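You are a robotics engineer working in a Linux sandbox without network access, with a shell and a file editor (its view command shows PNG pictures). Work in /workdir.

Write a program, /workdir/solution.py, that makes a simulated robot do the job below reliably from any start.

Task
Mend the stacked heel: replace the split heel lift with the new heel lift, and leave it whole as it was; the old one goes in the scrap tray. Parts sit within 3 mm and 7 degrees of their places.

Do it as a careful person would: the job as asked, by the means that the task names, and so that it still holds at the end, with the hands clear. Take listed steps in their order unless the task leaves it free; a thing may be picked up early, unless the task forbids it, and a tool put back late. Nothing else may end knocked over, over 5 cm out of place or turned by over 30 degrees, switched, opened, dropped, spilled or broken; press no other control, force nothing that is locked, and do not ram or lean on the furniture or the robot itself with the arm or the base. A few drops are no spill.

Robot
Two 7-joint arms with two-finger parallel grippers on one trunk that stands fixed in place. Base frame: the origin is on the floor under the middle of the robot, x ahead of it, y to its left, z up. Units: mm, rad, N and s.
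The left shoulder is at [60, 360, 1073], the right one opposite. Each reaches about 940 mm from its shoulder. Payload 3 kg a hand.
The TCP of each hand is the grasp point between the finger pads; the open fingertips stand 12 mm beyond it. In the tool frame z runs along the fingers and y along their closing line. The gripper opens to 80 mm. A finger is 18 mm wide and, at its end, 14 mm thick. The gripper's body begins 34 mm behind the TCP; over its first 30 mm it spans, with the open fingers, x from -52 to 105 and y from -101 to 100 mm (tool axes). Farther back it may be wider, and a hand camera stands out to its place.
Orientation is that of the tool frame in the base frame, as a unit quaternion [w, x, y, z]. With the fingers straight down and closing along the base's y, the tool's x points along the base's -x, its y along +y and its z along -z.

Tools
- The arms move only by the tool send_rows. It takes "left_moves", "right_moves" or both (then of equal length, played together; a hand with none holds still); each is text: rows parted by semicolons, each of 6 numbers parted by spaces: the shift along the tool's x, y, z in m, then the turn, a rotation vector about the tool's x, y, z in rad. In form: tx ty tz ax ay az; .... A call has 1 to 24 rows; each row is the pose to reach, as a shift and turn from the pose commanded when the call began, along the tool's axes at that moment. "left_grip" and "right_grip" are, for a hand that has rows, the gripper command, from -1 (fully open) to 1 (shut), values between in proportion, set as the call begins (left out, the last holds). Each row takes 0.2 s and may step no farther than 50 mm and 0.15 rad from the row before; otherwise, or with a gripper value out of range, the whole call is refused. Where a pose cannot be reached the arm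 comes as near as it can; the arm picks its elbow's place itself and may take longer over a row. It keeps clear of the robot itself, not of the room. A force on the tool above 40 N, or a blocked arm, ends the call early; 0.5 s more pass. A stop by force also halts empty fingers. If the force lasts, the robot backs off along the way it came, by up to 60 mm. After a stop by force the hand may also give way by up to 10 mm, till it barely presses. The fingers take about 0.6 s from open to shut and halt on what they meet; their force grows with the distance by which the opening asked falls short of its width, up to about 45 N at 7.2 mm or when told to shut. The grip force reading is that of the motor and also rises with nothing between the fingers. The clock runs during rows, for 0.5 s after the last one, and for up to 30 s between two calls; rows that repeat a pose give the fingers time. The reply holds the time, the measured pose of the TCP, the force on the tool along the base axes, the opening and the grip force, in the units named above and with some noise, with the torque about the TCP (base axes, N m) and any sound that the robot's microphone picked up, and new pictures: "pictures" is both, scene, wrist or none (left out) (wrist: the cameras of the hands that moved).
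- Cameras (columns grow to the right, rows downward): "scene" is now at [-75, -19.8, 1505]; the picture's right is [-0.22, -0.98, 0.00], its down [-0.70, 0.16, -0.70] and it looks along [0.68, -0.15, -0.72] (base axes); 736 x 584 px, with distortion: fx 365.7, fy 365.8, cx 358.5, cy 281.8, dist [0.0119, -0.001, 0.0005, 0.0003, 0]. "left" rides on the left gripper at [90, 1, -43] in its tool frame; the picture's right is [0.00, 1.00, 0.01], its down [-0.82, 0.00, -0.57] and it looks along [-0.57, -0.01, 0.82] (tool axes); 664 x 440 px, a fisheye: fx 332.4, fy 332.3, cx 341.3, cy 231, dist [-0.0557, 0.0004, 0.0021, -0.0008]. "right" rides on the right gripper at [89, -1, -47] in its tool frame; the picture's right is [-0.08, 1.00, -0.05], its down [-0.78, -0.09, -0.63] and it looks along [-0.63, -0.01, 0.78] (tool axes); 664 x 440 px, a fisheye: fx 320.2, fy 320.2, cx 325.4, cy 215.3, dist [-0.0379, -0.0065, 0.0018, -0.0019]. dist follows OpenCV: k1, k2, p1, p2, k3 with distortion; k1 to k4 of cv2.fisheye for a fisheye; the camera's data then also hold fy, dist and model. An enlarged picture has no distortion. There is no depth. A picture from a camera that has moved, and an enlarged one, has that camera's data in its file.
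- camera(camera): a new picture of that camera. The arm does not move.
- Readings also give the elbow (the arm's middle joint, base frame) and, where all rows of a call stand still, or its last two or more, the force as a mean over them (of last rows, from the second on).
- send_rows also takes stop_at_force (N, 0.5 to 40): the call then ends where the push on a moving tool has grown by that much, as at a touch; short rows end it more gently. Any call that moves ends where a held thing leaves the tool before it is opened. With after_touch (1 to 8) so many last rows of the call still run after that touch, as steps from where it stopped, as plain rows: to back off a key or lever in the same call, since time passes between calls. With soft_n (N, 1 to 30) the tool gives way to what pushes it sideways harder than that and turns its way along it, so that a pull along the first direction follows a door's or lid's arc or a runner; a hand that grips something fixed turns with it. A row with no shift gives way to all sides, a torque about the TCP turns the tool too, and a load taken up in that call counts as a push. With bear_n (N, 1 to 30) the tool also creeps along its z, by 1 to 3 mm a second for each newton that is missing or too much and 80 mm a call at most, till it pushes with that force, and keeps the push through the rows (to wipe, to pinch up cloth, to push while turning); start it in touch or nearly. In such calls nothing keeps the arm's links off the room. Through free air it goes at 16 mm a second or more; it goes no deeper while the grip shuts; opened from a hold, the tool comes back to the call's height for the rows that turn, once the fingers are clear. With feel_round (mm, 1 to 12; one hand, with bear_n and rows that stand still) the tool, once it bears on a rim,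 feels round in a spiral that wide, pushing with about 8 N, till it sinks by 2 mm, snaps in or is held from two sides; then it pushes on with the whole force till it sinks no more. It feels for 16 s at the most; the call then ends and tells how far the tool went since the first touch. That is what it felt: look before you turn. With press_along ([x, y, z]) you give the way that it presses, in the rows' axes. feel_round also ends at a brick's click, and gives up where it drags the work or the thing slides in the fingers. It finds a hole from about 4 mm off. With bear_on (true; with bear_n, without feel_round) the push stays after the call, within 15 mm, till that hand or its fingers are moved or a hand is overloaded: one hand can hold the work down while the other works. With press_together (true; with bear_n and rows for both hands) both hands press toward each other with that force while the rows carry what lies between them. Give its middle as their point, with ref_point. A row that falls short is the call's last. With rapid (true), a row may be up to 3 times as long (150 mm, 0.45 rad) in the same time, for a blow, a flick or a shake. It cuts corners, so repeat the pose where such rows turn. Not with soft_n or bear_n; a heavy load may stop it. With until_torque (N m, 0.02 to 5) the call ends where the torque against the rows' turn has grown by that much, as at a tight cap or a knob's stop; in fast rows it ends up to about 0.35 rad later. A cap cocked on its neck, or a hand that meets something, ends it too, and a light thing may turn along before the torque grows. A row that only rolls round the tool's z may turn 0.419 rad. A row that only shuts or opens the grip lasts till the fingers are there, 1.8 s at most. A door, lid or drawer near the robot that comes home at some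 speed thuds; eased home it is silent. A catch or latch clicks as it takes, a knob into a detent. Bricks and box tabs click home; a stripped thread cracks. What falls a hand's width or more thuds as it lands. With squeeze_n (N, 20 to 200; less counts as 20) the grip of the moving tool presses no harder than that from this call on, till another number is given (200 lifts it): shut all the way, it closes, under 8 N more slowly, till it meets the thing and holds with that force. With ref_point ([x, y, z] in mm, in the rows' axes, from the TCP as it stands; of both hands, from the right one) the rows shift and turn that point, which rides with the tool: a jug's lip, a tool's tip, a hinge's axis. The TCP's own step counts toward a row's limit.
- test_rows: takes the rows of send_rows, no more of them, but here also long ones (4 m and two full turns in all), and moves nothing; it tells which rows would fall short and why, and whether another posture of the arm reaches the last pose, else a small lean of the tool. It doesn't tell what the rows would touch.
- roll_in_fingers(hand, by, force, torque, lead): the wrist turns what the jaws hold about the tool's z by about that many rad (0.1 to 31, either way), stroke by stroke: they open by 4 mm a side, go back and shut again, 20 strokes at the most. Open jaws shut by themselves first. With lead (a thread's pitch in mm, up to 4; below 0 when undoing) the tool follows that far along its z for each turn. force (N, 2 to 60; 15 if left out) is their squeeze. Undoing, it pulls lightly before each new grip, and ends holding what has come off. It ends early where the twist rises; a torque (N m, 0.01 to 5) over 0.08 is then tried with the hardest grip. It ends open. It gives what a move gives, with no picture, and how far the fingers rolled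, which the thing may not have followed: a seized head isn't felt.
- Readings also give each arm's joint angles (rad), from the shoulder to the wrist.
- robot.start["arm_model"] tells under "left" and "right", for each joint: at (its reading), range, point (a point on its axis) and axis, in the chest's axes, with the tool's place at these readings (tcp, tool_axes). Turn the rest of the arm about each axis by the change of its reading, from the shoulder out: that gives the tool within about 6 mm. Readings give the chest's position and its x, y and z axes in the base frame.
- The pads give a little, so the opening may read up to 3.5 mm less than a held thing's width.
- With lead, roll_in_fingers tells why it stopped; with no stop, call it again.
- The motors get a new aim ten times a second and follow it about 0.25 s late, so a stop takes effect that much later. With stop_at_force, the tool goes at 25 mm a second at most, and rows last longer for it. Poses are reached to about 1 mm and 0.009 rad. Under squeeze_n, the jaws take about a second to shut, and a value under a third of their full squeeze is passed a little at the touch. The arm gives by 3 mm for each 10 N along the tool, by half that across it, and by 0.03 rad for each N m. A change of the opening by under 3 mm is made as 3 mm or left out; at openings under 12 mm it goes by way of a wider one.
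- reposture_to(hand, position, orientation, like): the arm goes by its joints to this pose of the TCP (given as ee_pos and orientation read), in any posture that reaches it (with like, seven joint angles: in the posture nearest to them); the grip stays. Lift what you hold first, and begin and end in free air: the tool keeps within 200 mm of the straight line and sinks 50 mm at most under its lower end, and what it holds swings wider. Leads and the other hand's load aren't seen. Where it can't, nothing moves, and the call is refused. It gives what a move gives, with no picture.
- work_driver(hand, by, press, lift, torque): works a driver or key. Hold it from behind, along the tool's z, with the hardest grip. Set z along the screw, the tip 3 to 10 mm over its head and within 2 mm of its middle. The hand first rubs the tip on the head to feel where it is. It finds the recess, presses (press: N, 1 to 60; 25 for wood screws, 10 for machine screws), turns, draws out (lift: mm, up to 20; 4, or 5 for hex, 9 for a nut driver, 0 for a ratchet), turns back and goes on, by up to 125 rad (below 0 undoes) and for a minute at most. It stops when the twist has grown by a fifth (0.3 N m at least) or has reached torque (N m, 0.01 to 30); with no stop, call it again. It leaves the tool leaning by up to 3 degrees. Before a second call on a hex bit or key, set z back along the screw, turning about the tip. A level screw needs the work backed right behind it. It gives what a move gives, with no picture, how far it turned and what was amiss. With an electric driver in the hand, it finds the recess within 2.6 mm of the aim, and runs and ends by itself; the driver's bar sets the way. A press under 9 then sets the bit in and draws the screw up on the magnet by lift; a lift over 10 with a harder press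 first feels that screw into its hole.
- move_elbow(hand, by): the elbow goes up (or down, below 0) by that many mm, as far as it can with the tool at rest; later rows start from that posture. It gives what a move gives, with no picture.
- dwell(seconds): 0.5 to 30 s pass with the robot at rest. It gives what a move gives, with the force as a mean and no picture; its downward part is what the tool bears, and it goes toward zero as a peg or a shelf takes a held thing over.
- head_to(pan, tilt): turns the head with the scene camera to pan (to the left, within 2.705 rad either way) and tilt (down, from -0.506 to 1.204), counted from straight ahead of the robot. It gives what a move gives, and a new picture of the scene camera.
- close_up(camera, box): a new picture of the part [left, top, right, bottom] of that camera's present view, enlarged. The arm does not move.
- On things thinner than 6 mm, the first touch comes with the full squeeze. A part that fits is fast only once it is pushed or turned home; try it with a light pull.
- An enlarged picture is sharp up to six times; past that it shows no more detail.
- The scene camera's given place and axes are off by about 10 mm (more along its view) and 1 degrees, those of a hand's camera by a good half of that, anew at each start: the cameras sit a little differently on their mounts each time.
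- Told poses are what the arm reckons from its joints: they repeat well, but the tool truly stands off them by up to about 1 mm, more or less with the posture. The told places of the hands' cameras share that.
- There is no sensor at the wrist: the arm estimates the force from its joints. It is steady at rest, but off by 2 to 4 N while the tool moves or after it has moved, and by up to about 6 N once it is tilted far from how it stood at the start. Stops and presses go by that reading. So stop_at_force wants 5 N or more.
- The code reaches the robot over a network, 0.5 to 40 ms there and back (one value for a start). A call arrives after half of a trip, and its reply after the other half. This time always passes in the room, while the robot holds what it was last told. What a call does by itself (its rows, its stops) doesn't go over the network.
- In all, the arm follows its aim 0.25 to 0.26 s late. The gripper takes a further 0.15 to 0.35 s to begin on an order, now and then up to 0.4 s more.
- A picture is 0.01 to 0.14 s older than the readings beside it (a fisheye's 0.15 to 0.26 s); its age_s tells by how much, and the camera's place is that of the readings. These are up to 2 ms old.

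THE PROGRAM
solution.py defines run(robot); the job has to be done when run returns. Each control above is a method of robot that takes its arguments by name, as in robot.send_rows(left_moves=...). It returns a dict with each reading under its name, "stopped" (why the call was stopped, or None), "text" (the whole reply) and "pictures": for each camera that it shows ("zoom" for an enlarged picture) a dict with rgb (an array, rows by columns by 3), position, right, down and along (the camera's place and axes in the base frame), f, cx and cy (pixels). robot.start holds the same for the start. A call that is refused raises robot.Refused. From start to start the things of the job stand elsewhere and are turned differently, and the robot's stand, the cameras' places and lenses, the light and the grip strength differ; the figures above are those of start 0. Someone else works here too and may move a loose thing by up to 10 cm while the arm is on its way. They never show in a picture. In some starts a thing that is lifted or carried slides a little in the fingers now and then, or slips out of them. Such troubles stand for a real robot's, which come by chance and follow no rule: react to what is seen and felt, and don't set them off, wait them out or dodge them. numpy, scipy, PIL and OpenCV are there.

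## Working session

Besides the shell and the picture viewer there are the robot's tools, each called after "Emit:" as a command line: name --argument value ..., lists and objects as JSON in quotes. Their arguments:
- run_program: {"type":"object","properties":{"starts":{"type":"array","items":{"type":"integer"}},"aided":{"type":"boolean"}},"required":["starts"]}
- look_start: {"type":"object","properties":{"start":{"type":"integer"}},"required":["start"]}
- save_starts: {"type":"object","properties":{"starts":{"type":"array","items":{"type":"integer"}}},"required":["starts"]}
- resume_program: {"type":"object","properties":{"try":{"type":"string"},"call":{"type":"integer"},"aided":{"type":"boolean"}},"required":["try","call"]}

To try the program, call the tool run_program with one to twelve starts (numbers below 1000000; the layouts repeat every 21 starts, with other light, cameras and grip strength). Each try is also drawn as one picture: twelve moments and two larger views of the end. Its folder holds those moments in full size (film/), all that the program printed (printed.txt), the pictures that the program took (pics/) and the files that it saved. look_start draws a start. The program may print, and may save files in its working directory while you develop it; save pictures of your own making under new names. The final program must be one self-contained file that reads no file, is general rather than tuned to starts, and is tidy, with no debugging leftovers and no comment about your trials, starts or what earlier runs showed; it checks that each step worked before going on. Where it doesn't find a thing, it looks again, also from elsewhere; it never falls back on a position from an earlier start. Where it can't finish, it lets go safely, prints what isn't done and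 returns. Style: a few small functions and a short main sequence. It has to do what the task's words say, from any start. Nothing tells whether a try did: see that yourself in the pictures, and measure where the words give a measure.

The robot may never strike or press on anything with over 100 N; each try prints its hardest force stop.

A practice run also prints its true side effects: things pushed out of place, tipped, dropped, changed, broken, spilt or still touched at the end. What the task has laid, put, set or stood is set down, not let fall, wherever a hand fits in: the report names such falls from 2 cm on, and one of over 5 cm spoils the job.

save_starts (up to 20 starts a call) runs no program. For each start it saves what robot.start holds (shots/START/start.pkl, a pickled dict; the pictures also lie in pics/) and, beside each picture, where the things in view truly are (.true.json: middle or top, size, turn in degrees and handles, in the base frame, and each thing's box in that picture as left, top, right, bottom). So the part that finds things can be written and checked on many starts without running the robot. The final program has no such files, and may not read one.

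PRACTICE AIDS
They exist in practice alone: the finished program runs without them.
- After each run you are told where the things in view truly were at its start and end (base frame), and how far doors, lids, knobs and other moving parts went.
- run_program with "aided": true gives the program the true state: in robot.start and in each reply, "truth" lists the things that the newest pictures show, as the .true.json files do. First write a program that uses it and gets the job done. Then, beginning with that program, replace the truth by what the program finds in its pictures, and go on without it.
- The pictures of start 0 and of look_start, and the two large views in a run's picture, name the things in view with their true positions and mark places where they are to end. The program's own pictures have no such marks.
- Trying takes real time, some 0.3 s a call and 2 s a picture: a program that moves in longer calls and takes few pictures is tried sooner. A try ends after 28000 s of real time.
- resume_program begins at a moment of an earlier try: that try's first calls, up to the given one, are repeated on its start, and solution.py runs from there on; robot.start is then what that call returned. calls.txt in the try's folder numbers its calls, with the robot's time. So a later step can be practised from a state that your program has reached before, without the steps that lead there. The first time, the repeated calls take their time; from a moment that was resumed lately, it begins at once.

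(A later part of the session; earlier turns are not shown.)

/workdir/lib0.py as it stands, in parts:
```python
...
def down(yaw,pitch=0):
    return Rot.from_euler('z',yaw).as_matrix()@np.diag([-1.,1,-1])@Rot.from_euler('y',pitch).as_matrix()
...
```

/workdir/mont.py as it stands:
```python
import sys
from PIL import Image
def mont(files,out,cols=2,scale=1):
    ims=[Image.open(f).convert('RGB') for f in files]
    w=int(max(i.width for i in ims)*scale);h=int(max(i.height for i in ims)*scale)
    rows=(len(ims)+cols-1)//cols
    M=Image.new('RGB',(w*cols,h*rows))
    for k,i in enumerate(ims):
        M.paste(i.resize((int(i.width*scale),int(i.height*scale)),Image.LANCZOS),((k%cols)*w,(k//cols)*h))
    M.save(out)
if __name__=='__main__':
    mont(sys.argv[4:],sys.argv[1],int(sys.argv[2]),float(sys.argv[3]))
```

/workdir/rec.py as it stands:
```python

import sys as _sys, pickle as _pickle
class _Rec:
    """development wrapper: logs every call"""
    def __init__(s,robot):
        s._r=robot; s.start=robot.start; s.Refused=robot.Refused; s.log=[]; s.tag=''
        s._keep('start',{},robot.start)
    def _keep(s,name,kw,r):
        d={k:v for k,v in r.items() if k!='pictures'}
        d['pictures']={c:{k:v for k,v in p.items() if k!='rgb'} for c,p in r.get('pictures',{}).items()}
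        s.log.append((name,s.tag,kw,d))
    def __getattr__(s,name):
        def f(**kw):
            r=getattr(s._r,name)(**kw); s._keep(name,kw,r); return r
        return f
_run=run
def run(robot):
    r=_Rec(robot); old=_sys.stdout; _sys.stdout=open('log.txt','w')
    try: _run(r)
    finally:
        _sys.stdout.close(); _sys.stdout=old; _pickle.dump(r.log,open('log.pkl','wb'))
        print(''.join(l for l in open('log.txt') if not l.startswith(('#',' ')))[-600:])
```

```bash
cd /workdir; cut -c1-400 runs/005_start1/log.txt | sed 's/M \[[^]]*\]//; s/ t [0-9.]* / /' | sed 's/dict_keys.*//' | head -52; cat > sumlog.py <<'E'
import re,sys
for f in sys.argv[1:]:
    print(f)
    out={}
    for l in open(f):
        m=re.match(r'#(\w+) t .*cmd \[(.*?)\] at \[(.*?)\] F \[(.*?)\].* w (\S+) gf (\S+)',l)
        if m and m[1] in('grip','up','carry'): out.setdefault(m[1],[]).append('%s/%s/%s/%.0f'%(m[3].split()[2],m[4].split()[2],m[5],float(m[6])))
        if m and m[1] in('down',): out.setdefault(m[1],[]).append('%s/%.0f'%(m[3].split()[2],float(m[4].split()[2])))
        if 'rubber' in l: out.setdefault('tr',[]).append(l.strip()[16:])
    for k,v in out.items(): print('  ',k,' '.join(v))
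E
python3 sumlog.py runs/005_start{2,3,6,8,17}/log.txt
```

```text
# cmd [ 609.  -466.7 1062. ] at [608.9, -466.7, 1061.5] F [1.1, 0.3, -0.6]  w 80.0 gf 0.0 rerr [-0.08  0.11 -0.23]
# cmd [ 594.4  -47.  1062. ] at [594.1, -47.0, 1061.3] F [0.1, 0.4, 0.5]  w 80.0 gf 0.0 rerr [-0.22  0.11 -0.13]
# cmd [ 712. -263.  952.] at [711.5, -262.9, 952.1] F [0.7, 1.4, 1.0]  w 80.0 gf 0.0 rerr [-0.1  -0.05 -0.18]
# cmd [ 702.  -263.3  912. ] at [701.3, -263.0, 911.5] F [-0.2, 1.1, 0.2]  w 80.0 gf 0.2 rerr [-0.05 -0.08 -0.01]
# cmd [ 682. -264.  952.] at [681.7, -264.0, 951.6] F [0.7, 1.6, -0.3]  w 80.0 gf 0.1 rerr [ 0.18  0.08 -0.11]
# cmd [ 712. -263.  982.] at [712.4, -262.8, 982.0] F [-0.7, 0.1, -2.0]  w 80.0 gf 0.2 rerr [-0.    0.16  0.06]
# cmd [ 712. -263.  902.] at [711.4, -262.7, 901.2] F [0.2, 0.0, -0.9]  w 80.0 gf 0.0 rerr [-0.    0.16  0.06]
# {'stopped': None, 'text': 'right hand would fall short: row 1, 2, 3 (row 1: the arm is stretched; short by 155.0 mm and 0.0 rad; another posture of the arm reaches the last pose)', 'right hand would fall short': 'row 1, 2, 3 (row 1: the arm is stretched; short by 155.0 mm and 0.0 rad; another posture of the arm reaches the last pose)', 'truth': [{'name': 'heel lift', 'centre': [712.0, -259.0, 82
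# {'stopped': None, 'text': 'every row is in reach', 'every row is in reach': '', 'truth': [{'name': 'heel lift', 'centre': [712.0, -259.0, 822.0], 'size': [59.0, 58.0, 10.0], 'yaw': -88.0, 'tilt': 0, 'foot_top_z': [817.0, 827.0]}, {'name': 'new heel lift', 'centre': [693.0, -74.0, 731.0], 'size': [57.0, 55.0, 10.0], 'yaw': 144.0, 'tilt': 0, 'foot_top_z': [726.0, 736.0]}, {'name': 'heel lift', 'ce
# cmd [ 712. -263.  889.] at [711.6, -262.6, 888.1] F [0.9, -0.1, 0.4]  w 20.3 gf 0.0 rerr [0.08 0.08 0.06]
#STOP stopped in row 14 (right hand): the force on the tool changed by as much as was asked; the commanded pose now lies on the row's line, as far along as the tool got
#touch cmd [ 711.7 -262.8  879. ] at [711.7, -262.8, 879.0] F [0.1, 0.9, 1.6]  w 20.3 gf 0.0 rerr [0. 0. 0.]
#touch2 cmd [ 711.7 -262.8  877.5] at [711.8, -262.8, 879.0] F [-1.1, 0.8, 5.1]  w 20.0 gf 0.1 rerr [0. 0. 0.]
#at cmd [ 712.1 -267.   870. ] at [712.6, -267.2, 869.8] F [0.4, 1.0, 0.9]  w 80.0 gf 0.1 rerr [0.16 0.   0.  ]
#grip cmd [ 712.1 -267.   870. ] at [712.4, -267.1, 869.8] F [0.4, 1.2, 0.8]  w 46.4 gf 34.5 rerr [0.16 0.   0.  ]
     rubber heel tip [712.0, -263.0, 862.0] -88.0 0
#up cmd [ 712.1 -267.   873. ] at [712.4, -267.1, 869.8] F [1.7, 1.4, -6.6]  w 46.4 gf 35.6 rerr [0.16 0.   0.  ]
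#up cmd [ 712.1 -267.   875. ] at [712.4, -267.3, 875.1] F [1.1, 1.0, 0.1]  w 46.4 gf 34.9 rerr [0.16 0.   0.  ]
#up cmd [ 712.1 -267.   876. ] at [712.5, -267.1, 876.0] F [0.5, 0.9, -0.1]  w 46.4 gf 34.6 rerr [0.16 0.   0.  ]
#up cmd [ 712.1 -267.   877. ] at [712.5, -267.0, 876.8] F [0.8, 0.8, -0.4]  w 46.4 gf 35.1 rerr [0.16 0.   0.  ]
#up cmd [ 712.1 -267.   878. ] at [712.6, -266.9, 878.0] F [0.7, 1.1, -0.7]  w 46.4 gf 34.8 rerr [0.16 0.   0.  ]
#up cmd [ 712.1 -267.   879. ] at [712.6, -266.9, 878.9] F [0.6, 0.9, -1.2]  w 46.4 gf 35.1 rerr [0.16 0.   0.  ]
#up cmd [ 712.1 -267.   880. ] at [712.6, -267.1, 879.8] F [0.5, 1.2, -1.2]  w 46.4 gf 34.8 rerr [0.16 0.   0.  ]
#up cmd [ 712.1 -267.   882. ] at [712.4, -266.8, 881.9] F [0.5, 0.6, -1.2]  w 46.4 gf 35.1 rerr [0.16 0.   0.  ]
#up cmd [ 712.1 -267.   884. ] at [712.4, -266.9, 884.1] F [0.2, 0.6, -1.3]  w 46.4 gf 34.9 rerr [0.16 0.   0.  ]
#up cmd [ 712.1 -267.   910. ] at [712.3, -267.1, 909.7] F [0.4, 1.1, 0.1]  w 46.4 gf 34.8 rerr [0.16 0.   0.  ]
     rubber heel tip [712.0, -263.0, 902.0] -88.0 0
#carry cmd [ 607.  -120.6  910. ] at [606.6, -120.5, 909.6] F [0.5, -0.8, -0.9]  w 46.4 gf 34.7 rerr [-0.08  0.08 -0.  ]
#carry cmd [ 712.1 -267.   910. ] at [712.6, -267.2, 910.1] F [-0.3, 0.8, -1.4]  w 46.4 gf 35.1 rerr [-0.08  0.08 -0.  ]
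     rubber heel tip [713.0, -263.0, 902.0] -88.0 0
#down cmd [ 712.1 -267.   884. ] at [712.2, -266.7, 883.4] F [-0.1, 0.4, -0.7]  w 46.4 gf 35.1 rerr [-0.08  0.08 -0.  ]
#down cmd [ 712.1 -267.   882.5] at [712.0, -266.7, 882.3] F [0.2, 0.1, -0.6]  w 46.4 gf 34.7 rerr [-0.08  0.08 -0.  ]
#down cmd [ 712.1 -267.   881. ] at [711.9, -266.7, 880.9] F [-0.3, 0.0, -0.4]  w 46.4 gf 35.0 rerr [-0.08  0.08 -0.  ]
#down cmd [ 712.1 -267.   879.5] at [712.1, -266.9, 879.4] F [-0.1, 0.0, -0.6]  w 46.4 gf 34.1 rerr [-0.08  0.08 -0.  ]
#down cmd [ 712.1 -267.   878. ] at [712.2, -266.8, 877.8] F [-0.2, 0.1, -0.1]  w 46.4 gf 34.8 rerr [-0.08  0.08 -0.  ]
#down cmd [ 712.1 -267.   876.5] at [712.1, -266.7, 876.4] F [-0.1, 0.0, 0.1]  w 46.4 gf 34.5 rerr [-0.08  0.08 -0.  ]
#down cmd [ 712.1 -267.   875. ] at [712.2, -266.6, 874.8] F [-0.2, 0.6, -0.2]  w 46.4 gf 35.5 rerr [-0.08  0.08 -0.  ]
#down cmd [ 712.1 -267.   873.5] at [712.2, -266.9, 873.3] F [-0.1, 0.6, -0.2]  w 46.4 gf 35.3 rerr [-0.08  0.08 -0.  ]
#down cmd [ 712.1 -267.   872. ] at [712.0, -266.8, 872.0] F [-0.3, 0.4, 0.0]  w 46.4 gf 34.7 rerr [-0.08  0.08 -0.  ]
#down cmd [ 712.1 -267.   870.5] at [712.2, -266.7, 870.9] F [-0.5, 0.3, 0.9]  w 46.4 gf 35.3 rerr [0. 0. 0.]
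#down cmd [ 712.1 -267.   869. ] at [712.5, -266.7, 870.8] F [-1.0, 0.0, 4.2]  w 46.4 gf 35.0 rerr [-0.08  0.08 -0.  ]
#down cmd [ 712.1 -267.   867.5] at [712.6, -266.8, 870.8] F [-2.2, -0.1, 6.3]  w 46.4 gf 34.9 rerr [-0.08  0.08 -0.  ]
#down cmd [ 712.1 -267.   866. ] at [712.6, -266.8, 870.8] F [-4.1, -0.5, 9.8]  w 46.4 gf 34.4 rerr [-0.08  0.08 -0.  ]
#down cmd [ 712.1 -267.   864.5] at [712.6, -266.8, 870.7] F [-5.0, -0.9, 11.9]  w 46.4 gf 35.0 rerr [-0.08  0.08 -0.  ]
#down cmd [ 712.1 -267.   863. ] at [712.6, -266.8, 870.7] F [-7.0, -1.1, 15.9]  w 46.4 gf 35.1 rerr [-0.08  0.08 -0.  ]
#down cmd [ 712.1 -267.   861.5] at [712.6, -266.8, 870.6] F [-7.9, -1.3, 17.4]  w 46.4 gf 34.9 rerr [-0.25  0.24 -0.  ]
#down cmd [ 712.1 -267.   860. ] at [712.6, -266.9, 870.5] F [-9.9, -1.4, 21.4]  w 46.4 gf 34.6 rerr [-0.25  0.24 -0.  ]
#down cmd [ 712.1 -267.   858.5] at [712.4, -267.1, 869.7] F [-9.1, -1.9, 21.3]  w 46.4 gf 34.9 rerr [ 0.08  0.24 -0.  ]
     rubber heel tip [712.0, -263.0, 862.0] -88.0 0
     rubber heel tip [712.0, -263.0, 862.0] -88.0 0
runs/005_start2/log.txt
   tr ne, 'text': 'right hand would fall short: row 1, 2, 3 (row 1: the arm is stretched; short by 146.0 mm and 0.0 rad; another posture of the arm reaches the last pose)', 'right hand would fall short': 'row 1, 2, 3 (row 1: the arm is stretched; short by 146.0 mm and 0.0 rad; another posture of the arm reaches the last pose)', 'truth': [{'name': 'heel lift', 'centre': [716.0, -337.0, 821.0], 'size': [59.0, 58.0, 10.0], 'yaw': -93.0, 'tilt': 0, 'foot_top_z': [816.0, 826.0]}, {'name': 'new heel lift', 'centre': [640.0, -563.0, 730.0], 'size': [57.0, 55.0, 10.0], 'yaw': 75.0, 'tilt': 0, 'foot_top_z': [725.0, 735.0]}, {'name': 'heel lift', 'centre': [716.0, -339.0, 841.0], 'size': [55.0, 53.0, 10.0], 'yaw':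 -93.0, 'tilt': 0, 'foot_top_z': [836.0, 846.0]}, {'name': 'heel lift', 'centre': [716.0, -340.0, 851.0], 'size': [53.0, 50.0, 10.0], 'yaw': -93.0, 'tilt': 0, 'foot_top_z': [846.0, 856.0]}, {'name': 'rubber heel tip', 'centre': [716.0, -341.0, 861.0], 'size': [51.0, 48.0, 10.0], 'yaw': -93.0, 'tilt': 0, 'foot_top_z': [856.0, 866.0]}, {'name': 'split heel lift', 'centre': [716.0, -338.0, 831.0], 'size': [57.0, 55.0, 10.0], 'yaw': -93.0, 'tilt': 0, 'foot_top_z': [826.0, 836.0]}, {'name': 'heel scrap', 'top': [666.0, -104.0, 715.0], 'size': [119.0, 99.0], 'yaw': 124.0}, {'name': 'scooter battery', 'centre': [819.0, -257.0, 762.0], 'size': [152.0, 88.0, 103.0], 'yaw': -89.0, 'tilt': 0, 'foot_top_z': [711.0, 814.0]}, {'name': 'red lead', 'centre': [910.0, -453.0, 714.0], 'corners': [[1141.0, -437.0, 718.0], [1072.0, -395.0, 714.0], [789.0, -426.0, 714.0], [830.0, -580.0, 714.0]], 'top_z': 731.0}, {'name': 'lift rest', 'centre': [639.0, -563.0, 718.0], 'size': [90.0, 75.0, 14.0], 'yaw': 75.0, 'tilt': 0, 'foot_top_z': [711.0, 725.0]}, {'name': 'scrap tray', 'centre': [666.0, -104.0, 724.0], 'size': [125.0, 105.0, 26.0], 'yaw': 124.0, 'tilt': 0, 'foot_top_z': [711.0, 737.0]}, {'name': 'black lead', 'centre': [946.0, -458.0, 715.0], 'corners': [[1182.0, -474.0, 718.0], [1182.0, -474.0, 718.0], [822.0, -428.0, 714.0], [838.0, -537.0, 714.0]], 'top_z': 731.0}, {'name': 'steamer filler cap', 'centre': [1009.0, -165.0, 882.0], 'size': [45.0, 44.0, 13.0], 'yaw': -131.0, 'tilt': 0, 'foot_top_z': [876.0, 889.0]}, {'name': 'cordless clothes steamer', 'centre': [990.0, -149.0, 798.0], 'size': [68.0, 117.0, 175.0], 'yaw': -131.0, 'tilt': 0, 'foot_top_z': [711.0, 886.0]}, {'name': 'mobile phone', 'centre': [846.0, -58.0, 715.0], 'size': [70.0, 145.0, 8.0], 'yaw': -24.0, 'tilt': 0, 'foot_top_z':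 [711.0, 719.0]}, {'name': 'rechargeable cell', 'centre': [858.0, -634.0, 736.0], 'size': [14.0, 14.0, 50.0], 'yaw': -144.0, 'tilt': 0, 'foot_top_z': [711.0, 761.0]}], 'pictures': {}} ne, 'text': 'every row is in reach', 'every row is in reach': '', 'truth': [{'name': 'heel lift', 'centre': [716.0, -337.0, 821.0], 'size': [59.0, 58.0, 10.0], 'yaw': -93.0, 'tilt': 0, 'foot_top_z': [816.0, 826.0]}, {'name': 'new heel lift', 'centre': [640.0, -563.0, 730.0], 'size': [57.0, 55.0, 10.0], 'yaw': 75.0, 'tilt': 0, 'foot_top_z': [725.0, 735.0]}, {'name': 'heel lift', 'centre': [716.0, -339.0, 841.0], 'size': [55.0, 53.0, 10.0], 'yaw': -93.0, 'tilt': 0, 'foot_top_z': [836.0, 846.0]}, {'name': 'heel lift', 'centre': [716.0, -340.0, 851.0], 'size': [53.0, 50.0, 10.0], 'yaw': -93.0, 'tilt': 0, 'foot_top_z': [846.0, 856.0]}, {'name': 'rubber heel tip', 'centre': [716.0, -341.0, 861.0], 'size': [51.0, 48.0, 10.0], 'yaw': -93.0, 'tilt': 0, 'foot_top_z': [856.0, 866.0]}, {'name': 'split heel lift', 'centre': [716.0, -338.0, 831.0], 'size': [57.0, 55.0, 10.0], 'yaw': -93.0, 'tilt': 0, 'foot_top_z': [826.0, 836.0]}, {'name': 'heel scrap', 'top': [666.0, -104.0, 715.0], 'size': [119.0, 99.0], 'yaw': 124.0}, {'name': 'scooter battery', 'centre': [819.0, -257.0, 762.0], 'size': [152.0, 88.0, 103.0], 'yaw': -89.0, 'tilt': 0, 'foot_top_z': [711.0, 814.0]}, {'name': 'red lead', 'centre': [910.0, -453.0, 714.0], 'corners': [[1141.0, -437.0, 718.0], [1072.0, -395.0, 714.0], [789.0, -426.0, 714.0], [830.0, -580.0, 714.0]], 'top_z': 731.0}, {'name': 'lift rest', 'centre': [639.0, -563.0, 718.0], 'size': [90.0, 75.0, 14.0], 'yaw': 75.0, 'tilt': 0, 'foot_top_z': [711.0, 725.0]}, {'name': 'scrap tray', 'centre': [666.0, -104.0, 724.0], 'size': [125.0, 105.0, 26.0], 'yaw': 124.0, 'tilt': 0, 'foot_top_z':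 [711.0, 737.0]}, {'name': 'black lead', 'centre': [946.0, -458.0, 715.0], 'corners': [[1182.0, -474.0, 718.0], [1182.0, -474.0, 718.0], [822.0, -428.0, 714.0], [838.0, -537.0, 714.0]], 'top_z': 731.0}, {'name': 'steamer filler cap', 'centre': [1009.0, -165.0, 882.0], 'size': [45.0, 44.0, 13.0], 'yaw': -131.0, 'tilt': 0, 'foot_top_z': [876.0, 889.0]}, {'name': 'cordless clothes steamer', 'centre': [990.0, -149.0, 798.0], 'size': [68.0, 117.0, 175.0], 'yaw': -131.0, 'tilt': 0, 'foot_top_z': [711.0, 886.0]}, {'name': 'mobile phone', 'centre': [846.0, -58.0, 715.0], 'size': [70.0, 145.0, 8.0], 'yaw': -24.0, 'tilt': 0, 'foot_top_z': [711.0, 719.0]}, {'name': 'rechargeable cell', 'centre': [858.0, -634.0, 736.0], 'size': [14.0, 14.0, 50.0], 'yaw': -144.0, 'tilt': 0, 'foot_top_z': [711.0, 761.0]}], 'pictures': {}} [716.0, -341.0, 861.0] -93.0 0 [715.0, -341.0, 901.0] -93.0 0 [715.0, -341.0, 901.0] -93.0 0 [716.0, -341.0, 861.0] -93.0 0 [716.0, -341.0, 861.0] -93.0 0
   grip 868.9/1.2/46.6/34
   up 868.9/-6.2/46.6/35 868.9/-12.4/46.6/34 875.4/0.2/46.6/34 876.0/0.0/46.6/35 877.0/0.0/46.6/34 877.9/-0.2/46.6/34 879.0/-0.6/46.6/34 881.1/-0.3/46.6/34 882.8/-0.6/46.6/35 908.7/-1.0/46.6/34
   carry 909.0/0.6/46.6/34 908.5/-0.3/46.6/35
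   down 883.4/1 881.7/1 880.1/1 878.7/0 877.2/0 875.6/0 874.0/0 872.6/1 870.8/1 870.3/3 870.2/5 869.9/9 869.9/10 869.8/14 869.8/16 869.7/17 869.6/21 868.9/23
runs/005_start3/log.txt
   tr ne, 'text': 'right hand would fall short: row 1, 2, 3 (row 1: the arm is stretched; short by 189.0 mm and 0.0 rad; another posture of the arm reaches the last pose)', 'right hand would fall short': 'row 1, 2, 3 (row 1: the arm is stretched; short by 189.0 mm and 0.0 rad; another posture of the arm reaches the last pose)', 'truth': [{'name': 'heel lift', 'centre': [737.0, -279.0, 826.0], 'size': [59.0, 58.0, 10.0], 'yaw': -92.0, 'tilt': 0, 'foot_top_z': [821.0, 831.0]}, {'name': 'new heel lift', 'centre': [701.0, 50.0, 736.0], 'size': [57.0, 55.0, 10.0], 'yaw': -172.0, 'tilt': 0, 'foot_top_z': [731.0, 741.0]}, {'name': 'heel lift', 'centre': [737.0, -281.0, 846.0], 'size': [55.0, 53.0, 10.0], 'yaw': -92.0, 'tilt': 0, 'foot_top_z': [841.0, 851.0]}, {'name': 'heel lift', 'centre': [737.0, -282.0, 856.0], 'size': [53.0, 50.0, 10.0], 'yaw': -92.0, 'tilt': 0, 'foot_top_z': [851.0, 861.0]}, {'name': 'rubber heel tip', 'centre': [737.0, -283.0, 867.0], 'size': [51.0, 48.0, 10.0], 'yaw': -92.0, 'tilt': 0, 'foot_top_z': [862.0, 872.0]}, {'name': 'split heel lift', 'centre': [737.0, -280.0, 836.0], 'size': [57.0, 55.0, 10.0], 'yaw': -92.0, 'tilt': 0, 'foot_top_z': [831.0, 841.0]}, {'name': 'heel scrap', 'top': [623.0, -607.0, 720.0], 'size': [119.0, 99.0], 'yaw': -76.0}, {'name': 'scooter battery', 'centre': [836.0, -180.0, 768.0], 'size': [152.0, 88.0, 103.0], 'yaw': -58.0, 'tilt': 0, 'foot_top_z': [716.0, 819.0]}, {'name': 'red lead', 'centre': [932.0, -392.0, 720.0], 'corners': [[1164.0, -372.0, 724.0], [1094.0, -331.0, 719.0], [812.0, -366.0, 719.0], [855.0, -520.0, 719.0]], 'top_z': 736.0}, {'name':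 'black lead', 'centre': [968.0, -397.0, 720.0], 'corners': [[1205.0, -409.0, 724.0], [1205.0, -409.0, 724.0], [845.0, -368.0, 719.0], [862.0, -477.0, 719.0]], 'top_z': 736.0}, {'name': 'rechargeable cell', 'centre': [839.0, -540.0, 742.0], 'size': [14.0, 14.0, 50.0], 'yaw': -42.0, 'tilt': 0, 'foot_top_z': [716.0, 767.0]}, {'name': 'steamer filler cap', 'centre': [1038.0, -84.0, 888.0], 'size': [45.0, 44.0, 13.0], 'yaw': -126.0, 'tilt': 0, 'foot_top_z': [881.0, 894.0]}, {'name': 'rechargeable cell', 'centre': [792.0, -610.0, 742.0], 'size': [14.0, 14.0, 50.0], 'yaw': -49.0, 'tilt': 0, 'foot_top_z': [716.0, 767.0]}, {'name': 'battery charger switch', 'centre': [1071.0, -431.0, 828.0], 'handles': [[1071.0, -431.0, 830.0]], 'moves': 'slides', 'axis': [-1.0, 0.04, 0.0], 'now': 0.0, 'shut_open': [0.0, 14.0]}, {'name': 'cordless clothes steamer', 'centre': [1018.0, -70.0, 804.0], 'size': [68.0, 117.0, 175.0], 'yaw': -126.0, 'tilt': 0, 'foot_top_z': [716.0, 891.0]}, {'name': 'rechargeable cell', 'centre': [895.0, -584.0, 742.0], 'size': [14.0, 14.0, 50.0], 'yaw': -54.0, 'tilt': 0, 'foot_top_z': [716.0, 767.0]}], 'pictures': {}} ne, 'text': 'every row is in reach', 'every row is in reach': '', 'truth': [{'name': 'heel lift', 'centre': [737.0, -279.0, 826.0], 'size': [59.0, 58.0, 10.0], 'yaw': -92.0, 'tilt': 0, 'foot_top_z': [821.0, 831.0]}, {'name': 'new heel lift', 'centre': [701.0, 50.0, 736.0], 'size': [57.0, 55.0, 10.0], 'yaw': -172.0, 'tilt': 0, 'foot_top_z': [731.0, 741.0]}, {'name': 'heel lift', 'centre': [737.0, -281.0, 846.0], 'size': [55.0, 53.0, 10.0], 'yaw': -92.0, 'tilt': 0, 'foot_top_z': [841.0, 851.0]}, {'name': 'heel lift', 'centre': [737.0, -282.0, 856.0], 'size': [53.0, 50.0, 10.0], 'yaw': -92.0, 'tilt': 0, 'foot_top_z': [851.0, 861.0]}, {'name': 'rubber heel tip',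 'centre': [737.0, -283.0, 867.0], 'size': [51.0, 48.0, 10.0], 'yaw': -92.0, 'tilt': 0, 'foot_top_z': [862.0, 872.0]}, {'name': 'split heel lift', 'centre': [737.0, -280.0, 836.0], 'size': [57.0, 55.0, 10.0], 'yaw': -92.0, 'tilt': 0, 'foot_top_z': [831.0, 841.0]}, {'name': 'heel scrap', 'top': [623.0, -607.0, 720.0], 'size': [119.0, 99.0], 'yaw': -76.0}, {'name': 'scooter battery', 'centre': [836.0, -180.0, 768.0], 'size': [152.0, 88.0, 103.0], 'yaw': -58.0, 'tilt': 0, 'foot_top_z': [716.0, 819.0]}, {'name': 'red lead', 'centre': [932.0, -392.0, 720.0], 'corners': [[1164.0, -372.0, 724.0], [1094.0, -331.0, 719.0], [812.0, -366.0, 719.0], [855.0, -520.0, 719.0]], 'top_z': 736.0}, {'name': 'black lead', 'centre': [968.0, -397.0, 720.0], 'corners': [[1205.0, -409.0, 724.0], [1205.0, -409.0, 724.0], [845.0, -368.0, 719.0], [862.0, -477.0, 719.0]], 'top_z': 736.0}, {'name': 'rechargeable cell', 'centre': [839.0, -540.0, 742.0], 'size': [14.0, 14.0, 50.0], 'yaw': -42.0, 'tilt': 0, 'foot_top_z': [716.0, 767.0]}, {'name': 'steamer filler cap', 'centre': [1038.0, -84.0, 888.0], 'size': [45.0, 44.0, 13.0], 'yaw': -126.0, 'tilt': 0, 'foot_top_z': [881.0, 894.0]}, {'name': 'rechargeable cell', 'centre': [792.0, -610.0, 742.0], 'size': [14.0, 14.0, 50.0], 'yaw': -49.0, 'tilt': 0, 'foot_top_z': [716.0, 767.0]}, {'name': 'battery charger switch', 'centre': [1071.0, -431.0, 828.0], 'handles': [[1071.0, -431.0, 830.0]], 'moves': 'slides', 'axis': [-1.0, 0.04, 0.0], 'now': 0.0, 'shut_open': [0.0, 14.0]}, {'name': 'cordless clothes steamer', 'centre': [1018.0, -70.0, 804.0], 'size': [68.0, 117.0, 175.0], 'yaw': -126.0, 'tilt': 0, 'foot_top_z': [716.0, 891.0]}, {'name': 'rechargeable cell', 'centre': [895.0, -584.0, 742.0], 'size': [14.0, 14.0, 50.0], 'yaw': -54.0, 'tilt': 0, 'foot_top_z':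 [716.0, 767.0]}], 'pictures': {}} [737.0, -283.0, 867.0] -92.0 0 [737.0, -283.0, 906.0] -92.0 0 [737.0, -283.0, 906.0] -92.0 0 [737.0, -283.0, 867.0] -92.0 0 [737.0, -283.0, 867.0] -92.0 0
< truncated lines 60-65 >
...harger switch', 'centre': [1103.0, -628.0, 841.0], 'handles': [[1103.0, -628.0, 843.0]], 'moves': 'slides', 'axis': [-0.99, 0.11, 0.0], 'now': 0.0, 'shut_open': [0.0, 14.0]}, {'name': 'rechargeable cell', 'centre': [904.0, -772.0, 754.0], 'size': [14.0, 14.0, 50.0], 'yaw': -76.0, 'tilt': 0, 'foot_top_z': [729.0, 780.0]}, {'name': 'rechargeable cell', 'centre': [893.0, -820.0, 754.0], 'size': [14.0, 14.0, 50.0], 'yaw': -46.0, 'tilt': 0, 'foot_top_z': [729.0, 780.0]}], 'pictures': {}} [780.0, -458.0, 879.0] -96.0 0 [780.0, -457.0, 918.0] -96.0 3 [780.0, -457.0, 918.0] -96.0 3 [780.0, -458.0, 879.0] -96.0 1 [780.0, -458.0, 879.0] -96.0 0
   grip 886.4/-1.1/47.0/38
   up 886.4/-8.2/47.0/39 886.8/-13.0/47.0/39 899.1/1.3/46.6/37 899.4/-0.4/46.6/37 894.3/1.1/46.6/37 896.1/0.6/46.6/37 897.3/-0.1/46.6/37 899.3/-0.5/46.6/37 900.8/-1.0/46.6/37 927.2/-1.0/44.4/37
   carry 926.4/-0.2/44.4/37 927.1/-1.8/44.4/37
   down 900.8/-2 899.4/-2 897.9/-2 896.5/-2 895.2/-2 893.6/-1 892.2/-1 890.9/-1 890.6/2 890.5/3 890.4/5 889.8/8 889.7/10 889.4/10 889.4/13 889.3/16 889.1/17 888.3/20
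runs/005_start8/log.txt
   tr ne, 'text': 'right hand would fall short: row 2, 3 (row 2: joint 7 at its end (1 is at the shoulder); short by 0.0 mm and 1.257 rad; another posture of the arm reaches the last pose)', 'right hand would fall short': 'row 2, 3 (row 2: joint 7 at its end (1 is at the shoulder); short by 0.0 mm and 1.257 rad; another posture of the arm reaches the last pose)', 'truth': [{'name': 'heel lift', 'centre': [368.0, -787.0, 831.0], 'size': [59.0, 58.0, 10.0], 'yaw': -133.0, 'tilt': 0, 'foot_top_z': [826.0, 836.0]}, {'name': 'new heel lift', 'centre': [581.0, -485.0, 741.0], 'size': [57.0, 55.0, 10.0], 'yaw': -90.0, 'tilt': 0, 'foot_top_z': [736.0, 746.0]}, {'name': 'heel lift', 'centre': [367.0, -789.0, 851.0], 'size': [55.0, 53.0, 10.0], 'yaw': -133.0, 'tilt': 0, 'foot_top_z': [846.0, 856.0]}, {'name': 'heel lift', 'centre': [366.0, -789.0, 861.0], 'size': [53.0, 50.0, 10.0], 'yaw': -133.0, 'tilt': 0, 'foot_top_z': [856.0, 866.0]}, {'name': 'rubber heel tip', 'centre': [366.0, -790.0, 871.0], 'size': [51.0, 48.0, 10.0], 'yaw': -133.0, 'tilt': 0, 'foot_top_z': [866.0, 876.0]}, {'name': 'split heel lift', 'centre': [368.0, -788.0, 841.0], 'size': [57.0, 55.0, 10.0], 'yaw': -133.0, 'tilt': 0, 'foot_top_z': [836.0, 846.0]}, {'name': 'heel scrap', 'top': [165.0, -955.0, 725.0], 'size': [119.0, 99.0], 'yaw': -160.0}, {'name': 'scooter battery', 'centre': [534.0, -811.0, 773.0], 'size': [152.0, 88.0, 103.0], 'yaw': -89.0, 'tilt': 0, 'foot_top_z': [721.0, 824.0]}, {'name': 'red lead', 'centre': [444.0, -1000.0, 725.0], 'corners': [[632.0, -1135.0, 729.0], [606.0, -1059.0, 724.0], [369.0, -902.0, 724.0], [302.0, -1047.0, 724.0]], 'top_z': 741.0}, {'name': 'black lead', 'centre': [468.0, -1027.0, 725.0], 'corners': [[640.0, -1190.0, 729.0], [640.0, -1190.0, 729.0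], [392.0, -925.0, 724.0], [335.0, -1019.0, 724.0]], 'top_z': 741.0}, {'name': 'scrap tray', 'centre': [165.0, -955.0, 734.0], 'size': [125.0, 105.0, 26.0], 'yaw': -160.0, 'tilt': 0, 'foot_top_z': [721.0, 747.0]}, {'name': 'rechargeable cell', 'centre': [208.0, -1030.0, 747.0], 'size': [14.0, 14.0, 50.0], 'yaw': -152.0, 'tilt': 0, 'foot_top_z': [721.0, 772.0]}, {'name': 'steamer filler cap', 'centre': [693.0, -859.0, 893.0], 'size': [45.0, 44.0, 13.0], 'yaw': -179.0, 'tilt': 0, 'foot_top_z': [886.0, 899.0]}, {'name': 'cordless clothes steamer', 'centre': [692.0, -835.0, 809.0], 'size': [68.0, 117.0, 175.0], 'yaw': -179.0, 'tilt': 0, 'foot_top_z': [721.0, 896.0]}, {'name': 'rechargeable cell', 'centre': [192.0, -1084.0, 747.0], 'size': [14.0, 14.0, 50.0], 'yaw': -88.0, 'tilt': 0, 'foot_top_z': [721.0, 772.0]}, {'name': 'mobile phone', 'centre': [681.0, -614.0, 725.0], 'size': [70.0, 145.0, 8.0], 'yaw': -96.0, 'tilt': 0, 'foot_top_z': [721.0, 729.0]}], 'pictures': {}} ne, 'text': 'every row is in reach', 'every row is in reach': '', 'truth': [{'name': 'heel lift', 'centre': [368.0, -787.0, 831.0], 'size': [59.0, 58.0, 10.0], 'yaw': -133.0, 'tilt': 0, 'foot_top_z': [826.0, 836.0]}, {'name': 'new heel lift', 'centre': [581.0, -485.0, 741.0], 'size': [57.0, 55.0, 10.0], 'yaw': -90.0, 'tilt': 0, 'foot_top_z': [736.0, 746.0]}, {'name': 'heel lift', 'centre': [367.0, -789.0, 851.0], 'size': [55.0, 53.0, 10.0], 'yaw': -133.0, 'tilt': 0, 'foot_top_z': [846.0, 856.0]}, {'name': 'heel lift', 'centre': [366.0, -789.0, 861.0], 'size': [53.0, 50.0, 10.0], 'yaw': -133.0, 'tilt': 0, 'foot_top_z': [856.0, 866.0]}, {'name': 'rubber heel tip', 'centre': [366.0, -790.0, 871.0], 'size': [51.0, 48.0, 10.0], 'yaw': -133.0, 'tilt': 0, 'foot_top_z': [866.0, 876.0]}, {'name': 'split heel lift', 'centre':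 [368.0, -788.0, 841.0], 'size': [57.0, 55.0, 10.0], 'yaw': -133.0, 'tilt': 0, 'foot_top_z': [836.0, 846.0]}, {'name': 'heel scrap', 'top': [165.0, -955.0, 725.0], 'size': [119.0, 99.0], 'yaw': -160.0}, {'name': 'scooter battery', 'centre': [534.0, -811.0, 773.0], 'size': [152.0, 88.0, 103.0], 'yaw': -89.0, 'tilt': 0, 'foot_top_z': [721.0, 824.0]}, {'name': 'red lead', 'centre': [444.0, -1000.0, 725.0], 'corners': [[632.0, -1135.0, 729.0], [606.0, -1059.0, 724.0], [369.0, -902.0, 724.0], [302.0, -1047.0, 724.0]], 'top_z': 741.0}, {'name': 'black lead', 'centre': [468.0, -1027.0, 725.0], 'corners': [[640.0, -1190.0, 729.0], [640.0, -1190.0, 729.0], [392.0, -925.0, 724.0], [335.0, -1019.0, 724.0]], 'top_z': 741.0}, {'name': 'scrap tray', 'centre': [165.0, -955.0, 734.0], 'size': [125.0, 105.0, 26.0], 'yaw': -160.0, 'tilt': 0, 'foot_top_z': [721.0, 747.0]}, {'name': 'rechargeable cell', 'centre': [208.0, -1030.0, 747.0], 'size': [14.0, 14.0, 50.0], 'yaw': -152.0, 'tilt': 0, 'foot_top_z': [721.0, 772.0]}, {'name': 'steamer filler cap', 'centre': [693.0, -859.0, 893.0], 'size': [45.0, 44.0, 13.0], 'yaw': -179.0, 'tilt': 0, 'foot_top_z': [886.0, 899.0]}, {'name': 'cordless clothes steamer', 'centre': [692.0, -835.0, 809.0], 'size': [68.0, 117.0, 175.0], 'yaw': -179.0, 'tilt': 0, 'foot_top_z': [721.0, 896.0]}, {'name': 'rechargeable cell', 'centre': [192.0, -1084.0, 747.0], 'size': [14.0, 14.0, 50.0], 'yaw': -88.0, 'tilt': 0, 'foot_top_z': [721.0, 772.0]}, {'name': 'mobile phone', 'centre': [681.0, -614.0, 725.0], 'size': [70.0, 145.0, 8.0], 'yaw': -96.0, 'tilt': 0, 'foot_top_z': [721.0, 729.0]}], 'pictures': {}} [366.0, -790.0, 871.0] -133.0 0 [365.0, -790.0, 911.0] -133.0 0 [366.0, -790.0, 911.0] -133.0 0 [366.0, -790.0, 871.0] -133.0 0 [366.0, -790.0, 871.0] -133.0 0
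   grip 878.8/0.6/46.7/28
   up 878.9/-7.5/46.7/28 884.2/-0.4/46.7/28 885.2/-1.6/46.7/28 885.8/-2.1/46.7/28 887.0/-1.9/46.7/28 887.8/-1.5/46.7/28 889.0/-2.3/46.7/28 890.8/-2.2/46.7/28 892.6/-2.7/46.7/27 918.6/-1.4/46.7/28
   carry 917.8/-1.5/46.7/28 918.7/-0.6/46.7/28
   down 892.5/-0 891.6/0 890.0/0 888.3/0 886.9/-0 885.6/-0 884.1/0 881.9/-1 880.9/-1 879.9/2 879.9/5 879.8/10 879.7/12 879.7/14 879.6/19 878.7/21 878.7/25 878.7/27
runs/005_start17/log.txt
   tr ne, 'text': 'right hand would fall short: row 1, 2, 3 (row 1: the arm is stretched; short by 214.0 mm and 0.0 rad; another posture of the arm reaches the last pose)', 'right hand would fall short': 'row 1, 2, 3 (row 1: the arm is stretched; short by 214.0 mm and 0.0 rad; another posture of the arm reaches the last pose)', 'truth': [{'name': 'heel lift', 'centre': [776.0, -305.0, 828.0], 'size': [59.0, 58.0, 10.0], 'yaw': -85.0, 'tilt': 0, 'foot_top_z': [823.0, 833.0]}, {'name': 'new heel lift', 'centre': [640.0, 68.0, 737.0], 'size': [57.0, 55.0, 10.0], 'yaw': -124.0, 'tilt': 0, 'foot_top_z': [732.0, 742.0]}, {'name': 'heel lift', 'centre': [776.0, -307.0, 847.0], 'size': [55.0, 53.0, 10.0], 'yaw': -85.0, 'tilt': 0, 'foot_top_z': [842.0, 852.0]}, {'name': 'heel lift', 'centre': [776.0, -308.0, 857.0], 'size': [53.0, 50.0, 10.0], 'yaw': -85.0, 'tilt': 0, 'foot_top_z': [852.0, 862.0]}, {'name': 'rubber heel tip', 'centre': [776.0, -309.0, 868.0], 'size': [51.0, 48.0, 10.0], 'yaw': -85.0, 'tilt': 0, 'foot_top_z': [863.0, 873.0]}, {'name': 'split heel lift', 'centre': [776.0, -306.0, 838.0], 'size': [57.0, 55.0, 10.0], 'yaw': -85.0, 'tilt': 0, 'foot_top_z': [833.0, 843.0]}, {'name': 'heel scrap', 'top': [802.0, -638.0, 722.0], 'size': [119.0, 99.0], 'yaw': -96.0}, {'name': 'scooter battery', 'centre': [877.0, -211.0, 769.0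], 'size': [152.0, 88.0, 103.0], 'yaw': -66.0, 'tilt': 0, 'foot_top_z': [718.0, 821.0]}, {'name': 'red lead', 'centre': [984.0, -392.0, 721.0], 'corners': [[1211.0, -342.0, 725.0], [1137.0, -310.0, 720.0], [861.0, -382.0, 720.0], [924.0, -528.0, 720.0]], 'top_z': 737.0}, {'name': 'black lead', 'centre': [1021.0, -392.0, 721.0], 'corners': [[1257.0, -373.0, 725.0], [1257.0, -373.0, 725.0], [894.0, -379.0, 720.0], [926.0, -485.0, 720.0]], 'top_z': 737.0}, {'name': 'rechargeable cell', 'centre': [917.0, -585.0, 743.0], 'size': [14.0, 14.0, 50.0], 'yaw': -112.0, 'tilt': 0, 'foot_top_z': [718.0, 768.0]}, {'name': 'mobile phone', 'centre': [868.0, -23.0, 722.0], 'size': [70.0, 145.0, 8.0], 'yaw': 5.0, 'tilt': 0, 'foot_top_z': [718.0, 726.0]}, {'name': 'rechargeable cell', 'centre': [963.0, -562.0, 743.0], 'size': [14.0, 14.0, 50.0], 'yaw': -60.0, 'tilt': 0, 'foot_top_z': [718.0, 768.0]}, {'name': 'steamer filler cap', 'centre': [1064.0, -75.0, 889.0], 'size': [45.0, 44.0, 13.0], 'yaw': -76.0, 'tilt': 0, 'foot_top_z': [883.0, 896.0]}, {'name': 'cordless clothes steamer', 'centre': [1040.0, -81.0, 805.0], 'size': [68.0, 117.0, 175.0], 'yaw': -76.0, 'tilt': 0, 'foot_top_z': [718.0, 893.0]}, {'name': 'scrap tray', 'centre': [802.0, -638.0, 731.0], 'size': [125.0, 105.0, 26.0], 'yaw': -96.0, 'tilt': 0, 'foot_top_z': [718.0, 744.0]}], 'pictures': {}} ne, 'text': 'every row is in reach', 'every row is in reach': '', 'truth': [{'name': 'heel lift', 'centre': [776.0, -305.0, 828.0], 'size': [59.0, 58.0, 10.0], 'yaw': -85.0, 'tilt': 0, 'foot_top_z': [823.0, 833.0]}, {'name': 'new heel lift', 'centre': [640.0, 68.0, 737.0], 'size': [57.0, 55.0, 10.0], 'yaw': -124.0, 'tilt': 0, 'foot_top_z': [732.0, 742.0]}, {'name': 'heel lift', 'centre': [776.0, -307.0, 847.0], 'size': [55.0, 53.0, 10.0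], 'yaw': -85.0, 'tilt': 0, 'foot_top_z': [842.0, 852.0]}, {'name': 'heel lift', 'centre': [776.0, -308.0, 857.0], 'size': [53.0, 50.0, 10.0], 'yaw': -85.0, 'tilt': 0, 'foot_top_z': [852.0, 862.0]}, {'name': 'rubber heel tip', 'centre': [776.0, -309.0, 868.0], 'size': [51.0, 48.0, 10.0], 'yaw': -85.0, 'tilt': 0, 'foot_top_z': [863.0, 873.0]}, {'name': 'split heel lift', 'centre': [776.0, -306.0, 838.0], 'size': [57.0, 55.0, 10.0], 'yaw': -85.0, 'tilt': 0, 'foot_top_z': [833.0, 843.0]}, {'name': 'heel scrap', 'top': [802.0, -638.0, 722.0], 'size': [119.0, 99.0], 'yaw': -96.0}, {'name': 'scooter battery', 'centre': [877.0, -211.0, 769.0], 'size': [152.0, 88.0, 103.0], 'yaw': -66.0, 'tilt': 0, 'foot_top_z': [718.0, 821.0]}, {'name': 'red lead', 'centre': [984.0, -392.0, 721.0], 'corners': [[1211.0, -342.0, 725.0], [1137.0, -310.0, 720.0], [861.0, -382.0, 720.0], [924.0, -528.0, 720.0]], 'top_z': 737.0}, {'name': 'black lead', 'centre': [1021.0, -392.0, 721.0], 'corners': [[1257.0, -373.0, 725.0], [1257.0, -373.0, 725.0], [894.0, -379.0, 720.0], [926.0, -485.0, 720.0]], 'top_z': 737.0}, {'name': 'rechargeable cell', 'centre': [917.0, -585.0, 743.0], 'size': [14.0, 14.0, 50.0], 'yaw': -112.0, 'tilt': 0, 'foot_top_z': [718.0, 768.0]}, {'name': 'mobile phone', 'centre': [868.0, -23.0, 722.0], 'size': [70.0, 145.0, 8.0], 'yaw': 5.0, 'tilt': 0, 'foot_top_z': [718.0, 726.0]}, {'name': 'rechargeable cell', 'centre': [963.0, -562.0, 743.0], 'size': [14.0, 14.0, 50.0], 'yaw': -60.0, 'tilt': 0, 'foot_top_z': [718.0, 768.0]}, {'name': 'steamer filler cap', 'centre': [1064.0, -75.0, 889.0], 'size': [45.0, 44.0, 13.0], 'yaw': -76.0, 'tilt': 0, 'foot_top_z': [883.0, 896.0]}, {'name': 'cordless clothes steamer', 'centre': [1040.0, -81.0, 805.0], 'size': [68.0, 117.0, 175.0], 'yaw': -76.0,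 'tilt': 0, 'foot_top_z': [718.0, 893.0]}, {'name': 'scrap tray', 'centre': [802.0, -638.0, 731.0], 'size': [125.0, 105.0, 26.0], 'yaw': -96.0, 'tilt': 0, 'foot_top_z': [718.0, 744.0]}], 'pictures': {}} [776.0, -309.0, 868.0] -85.0 0 [775.0, -310.0, 908.0] -85.0 0 [776.0, -309.0, 908.0] -85.0 0 [776.0, -309.0, 868.0] -85.0 0 [776.0, -309.0, 868.0] -85.0 0
   grip 875.5/-1.3/46.6/37
   up 875.5/-6.2/46.6/36 875.5/-9.5/46.6/37 875.5/-10.4/46.6/37 882.6/-0.7/46.6/37 883.8/-1.5/46.6/36 884.5/-1.4/46.6/37 885.5/-0.7/46.6/36 887.5/-0.4/46.6/37 889.7/-0.5/46.6/36 915.9/-0.7/46.6/37
   carry 916.1/-1.6/46.6/37 915.4/-0.9/46.6/37
   down 889.2/-1 888.3/-1 886.8/0 885.5/0 884.1/1 882.5/-1 881.0/-1 879.5/-1 878.0/-1 876.7/-0 876.6/3 876.5/4 876.5/7 876.4/9 876.4/12 876.3/14 876.2/17 875.7/18
```

```bash
cd /workdir
grep -h -i "sound\|click" runs/005_start*/log.txt | cut -c1-150 | head; grep "#up" runs/005_start6/log.txt | cut -c1-170 | head -6; ls runs/005_start6/pics/*.png | xargs -n1 basename | tr '\n' ' '; python3 mont.py v/a.png 4 0.7 $(for s in 2 6 8 17; do ls runs/005_start$s/pics/*right.png | sed -n 2,3p; done)
```

```text
#up t 31.9 cmd [ 779.6 -462.   890. ] at [780.0, -462.2, 886.4] F [1.9, 2.0, -8.2] M [-0.23, -0.01, -0.03] w 47.0 gf 39.0 rerr [0. 0. 0.]
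#up t 32.9 cmd [ 779.6 -462.   892. ] at [780.0, -462.2, 886.8] F [1.4, 2.3, -13.0] M [-0.21, 0.0, -0.05] w 47.0 gf 38.6 rerr [0. 0. 0.]
#up t 33.8 cmd [ 779.6 -462.   893. ] at [780.8, -462.7, 899.1] F [-2.7, 1.9, 1.3] M [-0.15, 0.3, -0.26] w 46.6 gf 37.4 rerr [-0.32  0.02  0.  ]
#up t 34.7 cmd [ 779.6 -462.   894. ] at [780.8, -462.6, 899.4] F [-3.0, 0.8, -0.4] M [-0.2, 0.28, -0.22] w 46.6 gf 37.0 rerr [-0.33 -0.15  0.  ]
#up t 36.4 cmd [ 779.6 -462.   895. ] at [779.2, -462.0, 894.3] F [0.2, 0.9, 1.1] M [-0.04, 0.01, -0.01] w 46.6 gf 37.0 rerr [0. 0. 0.]
#up t 38.1 cmd [ 779.6 -462.   896. ] at [779.3, -462.0, 896.1] F [0.4, 1.6, 0.6] M [-0.16, 0.03, -0.13] w 46.6 gf 36.7 rerr [0. 0. 0.]
000_left.png 000_right.png 000_scene.png 002_scene.png 003_zoom.png 005_right.png 006_zoom.png 009_right.png 010_zoom.png 012_zoom.png 014_zoom.png 017_zoom.png 019_zoom.png 021_zoom.png 033_zoom.png 046_zoom.png 050_zoom.png 073_zoom.png 078_zoom.png 
```

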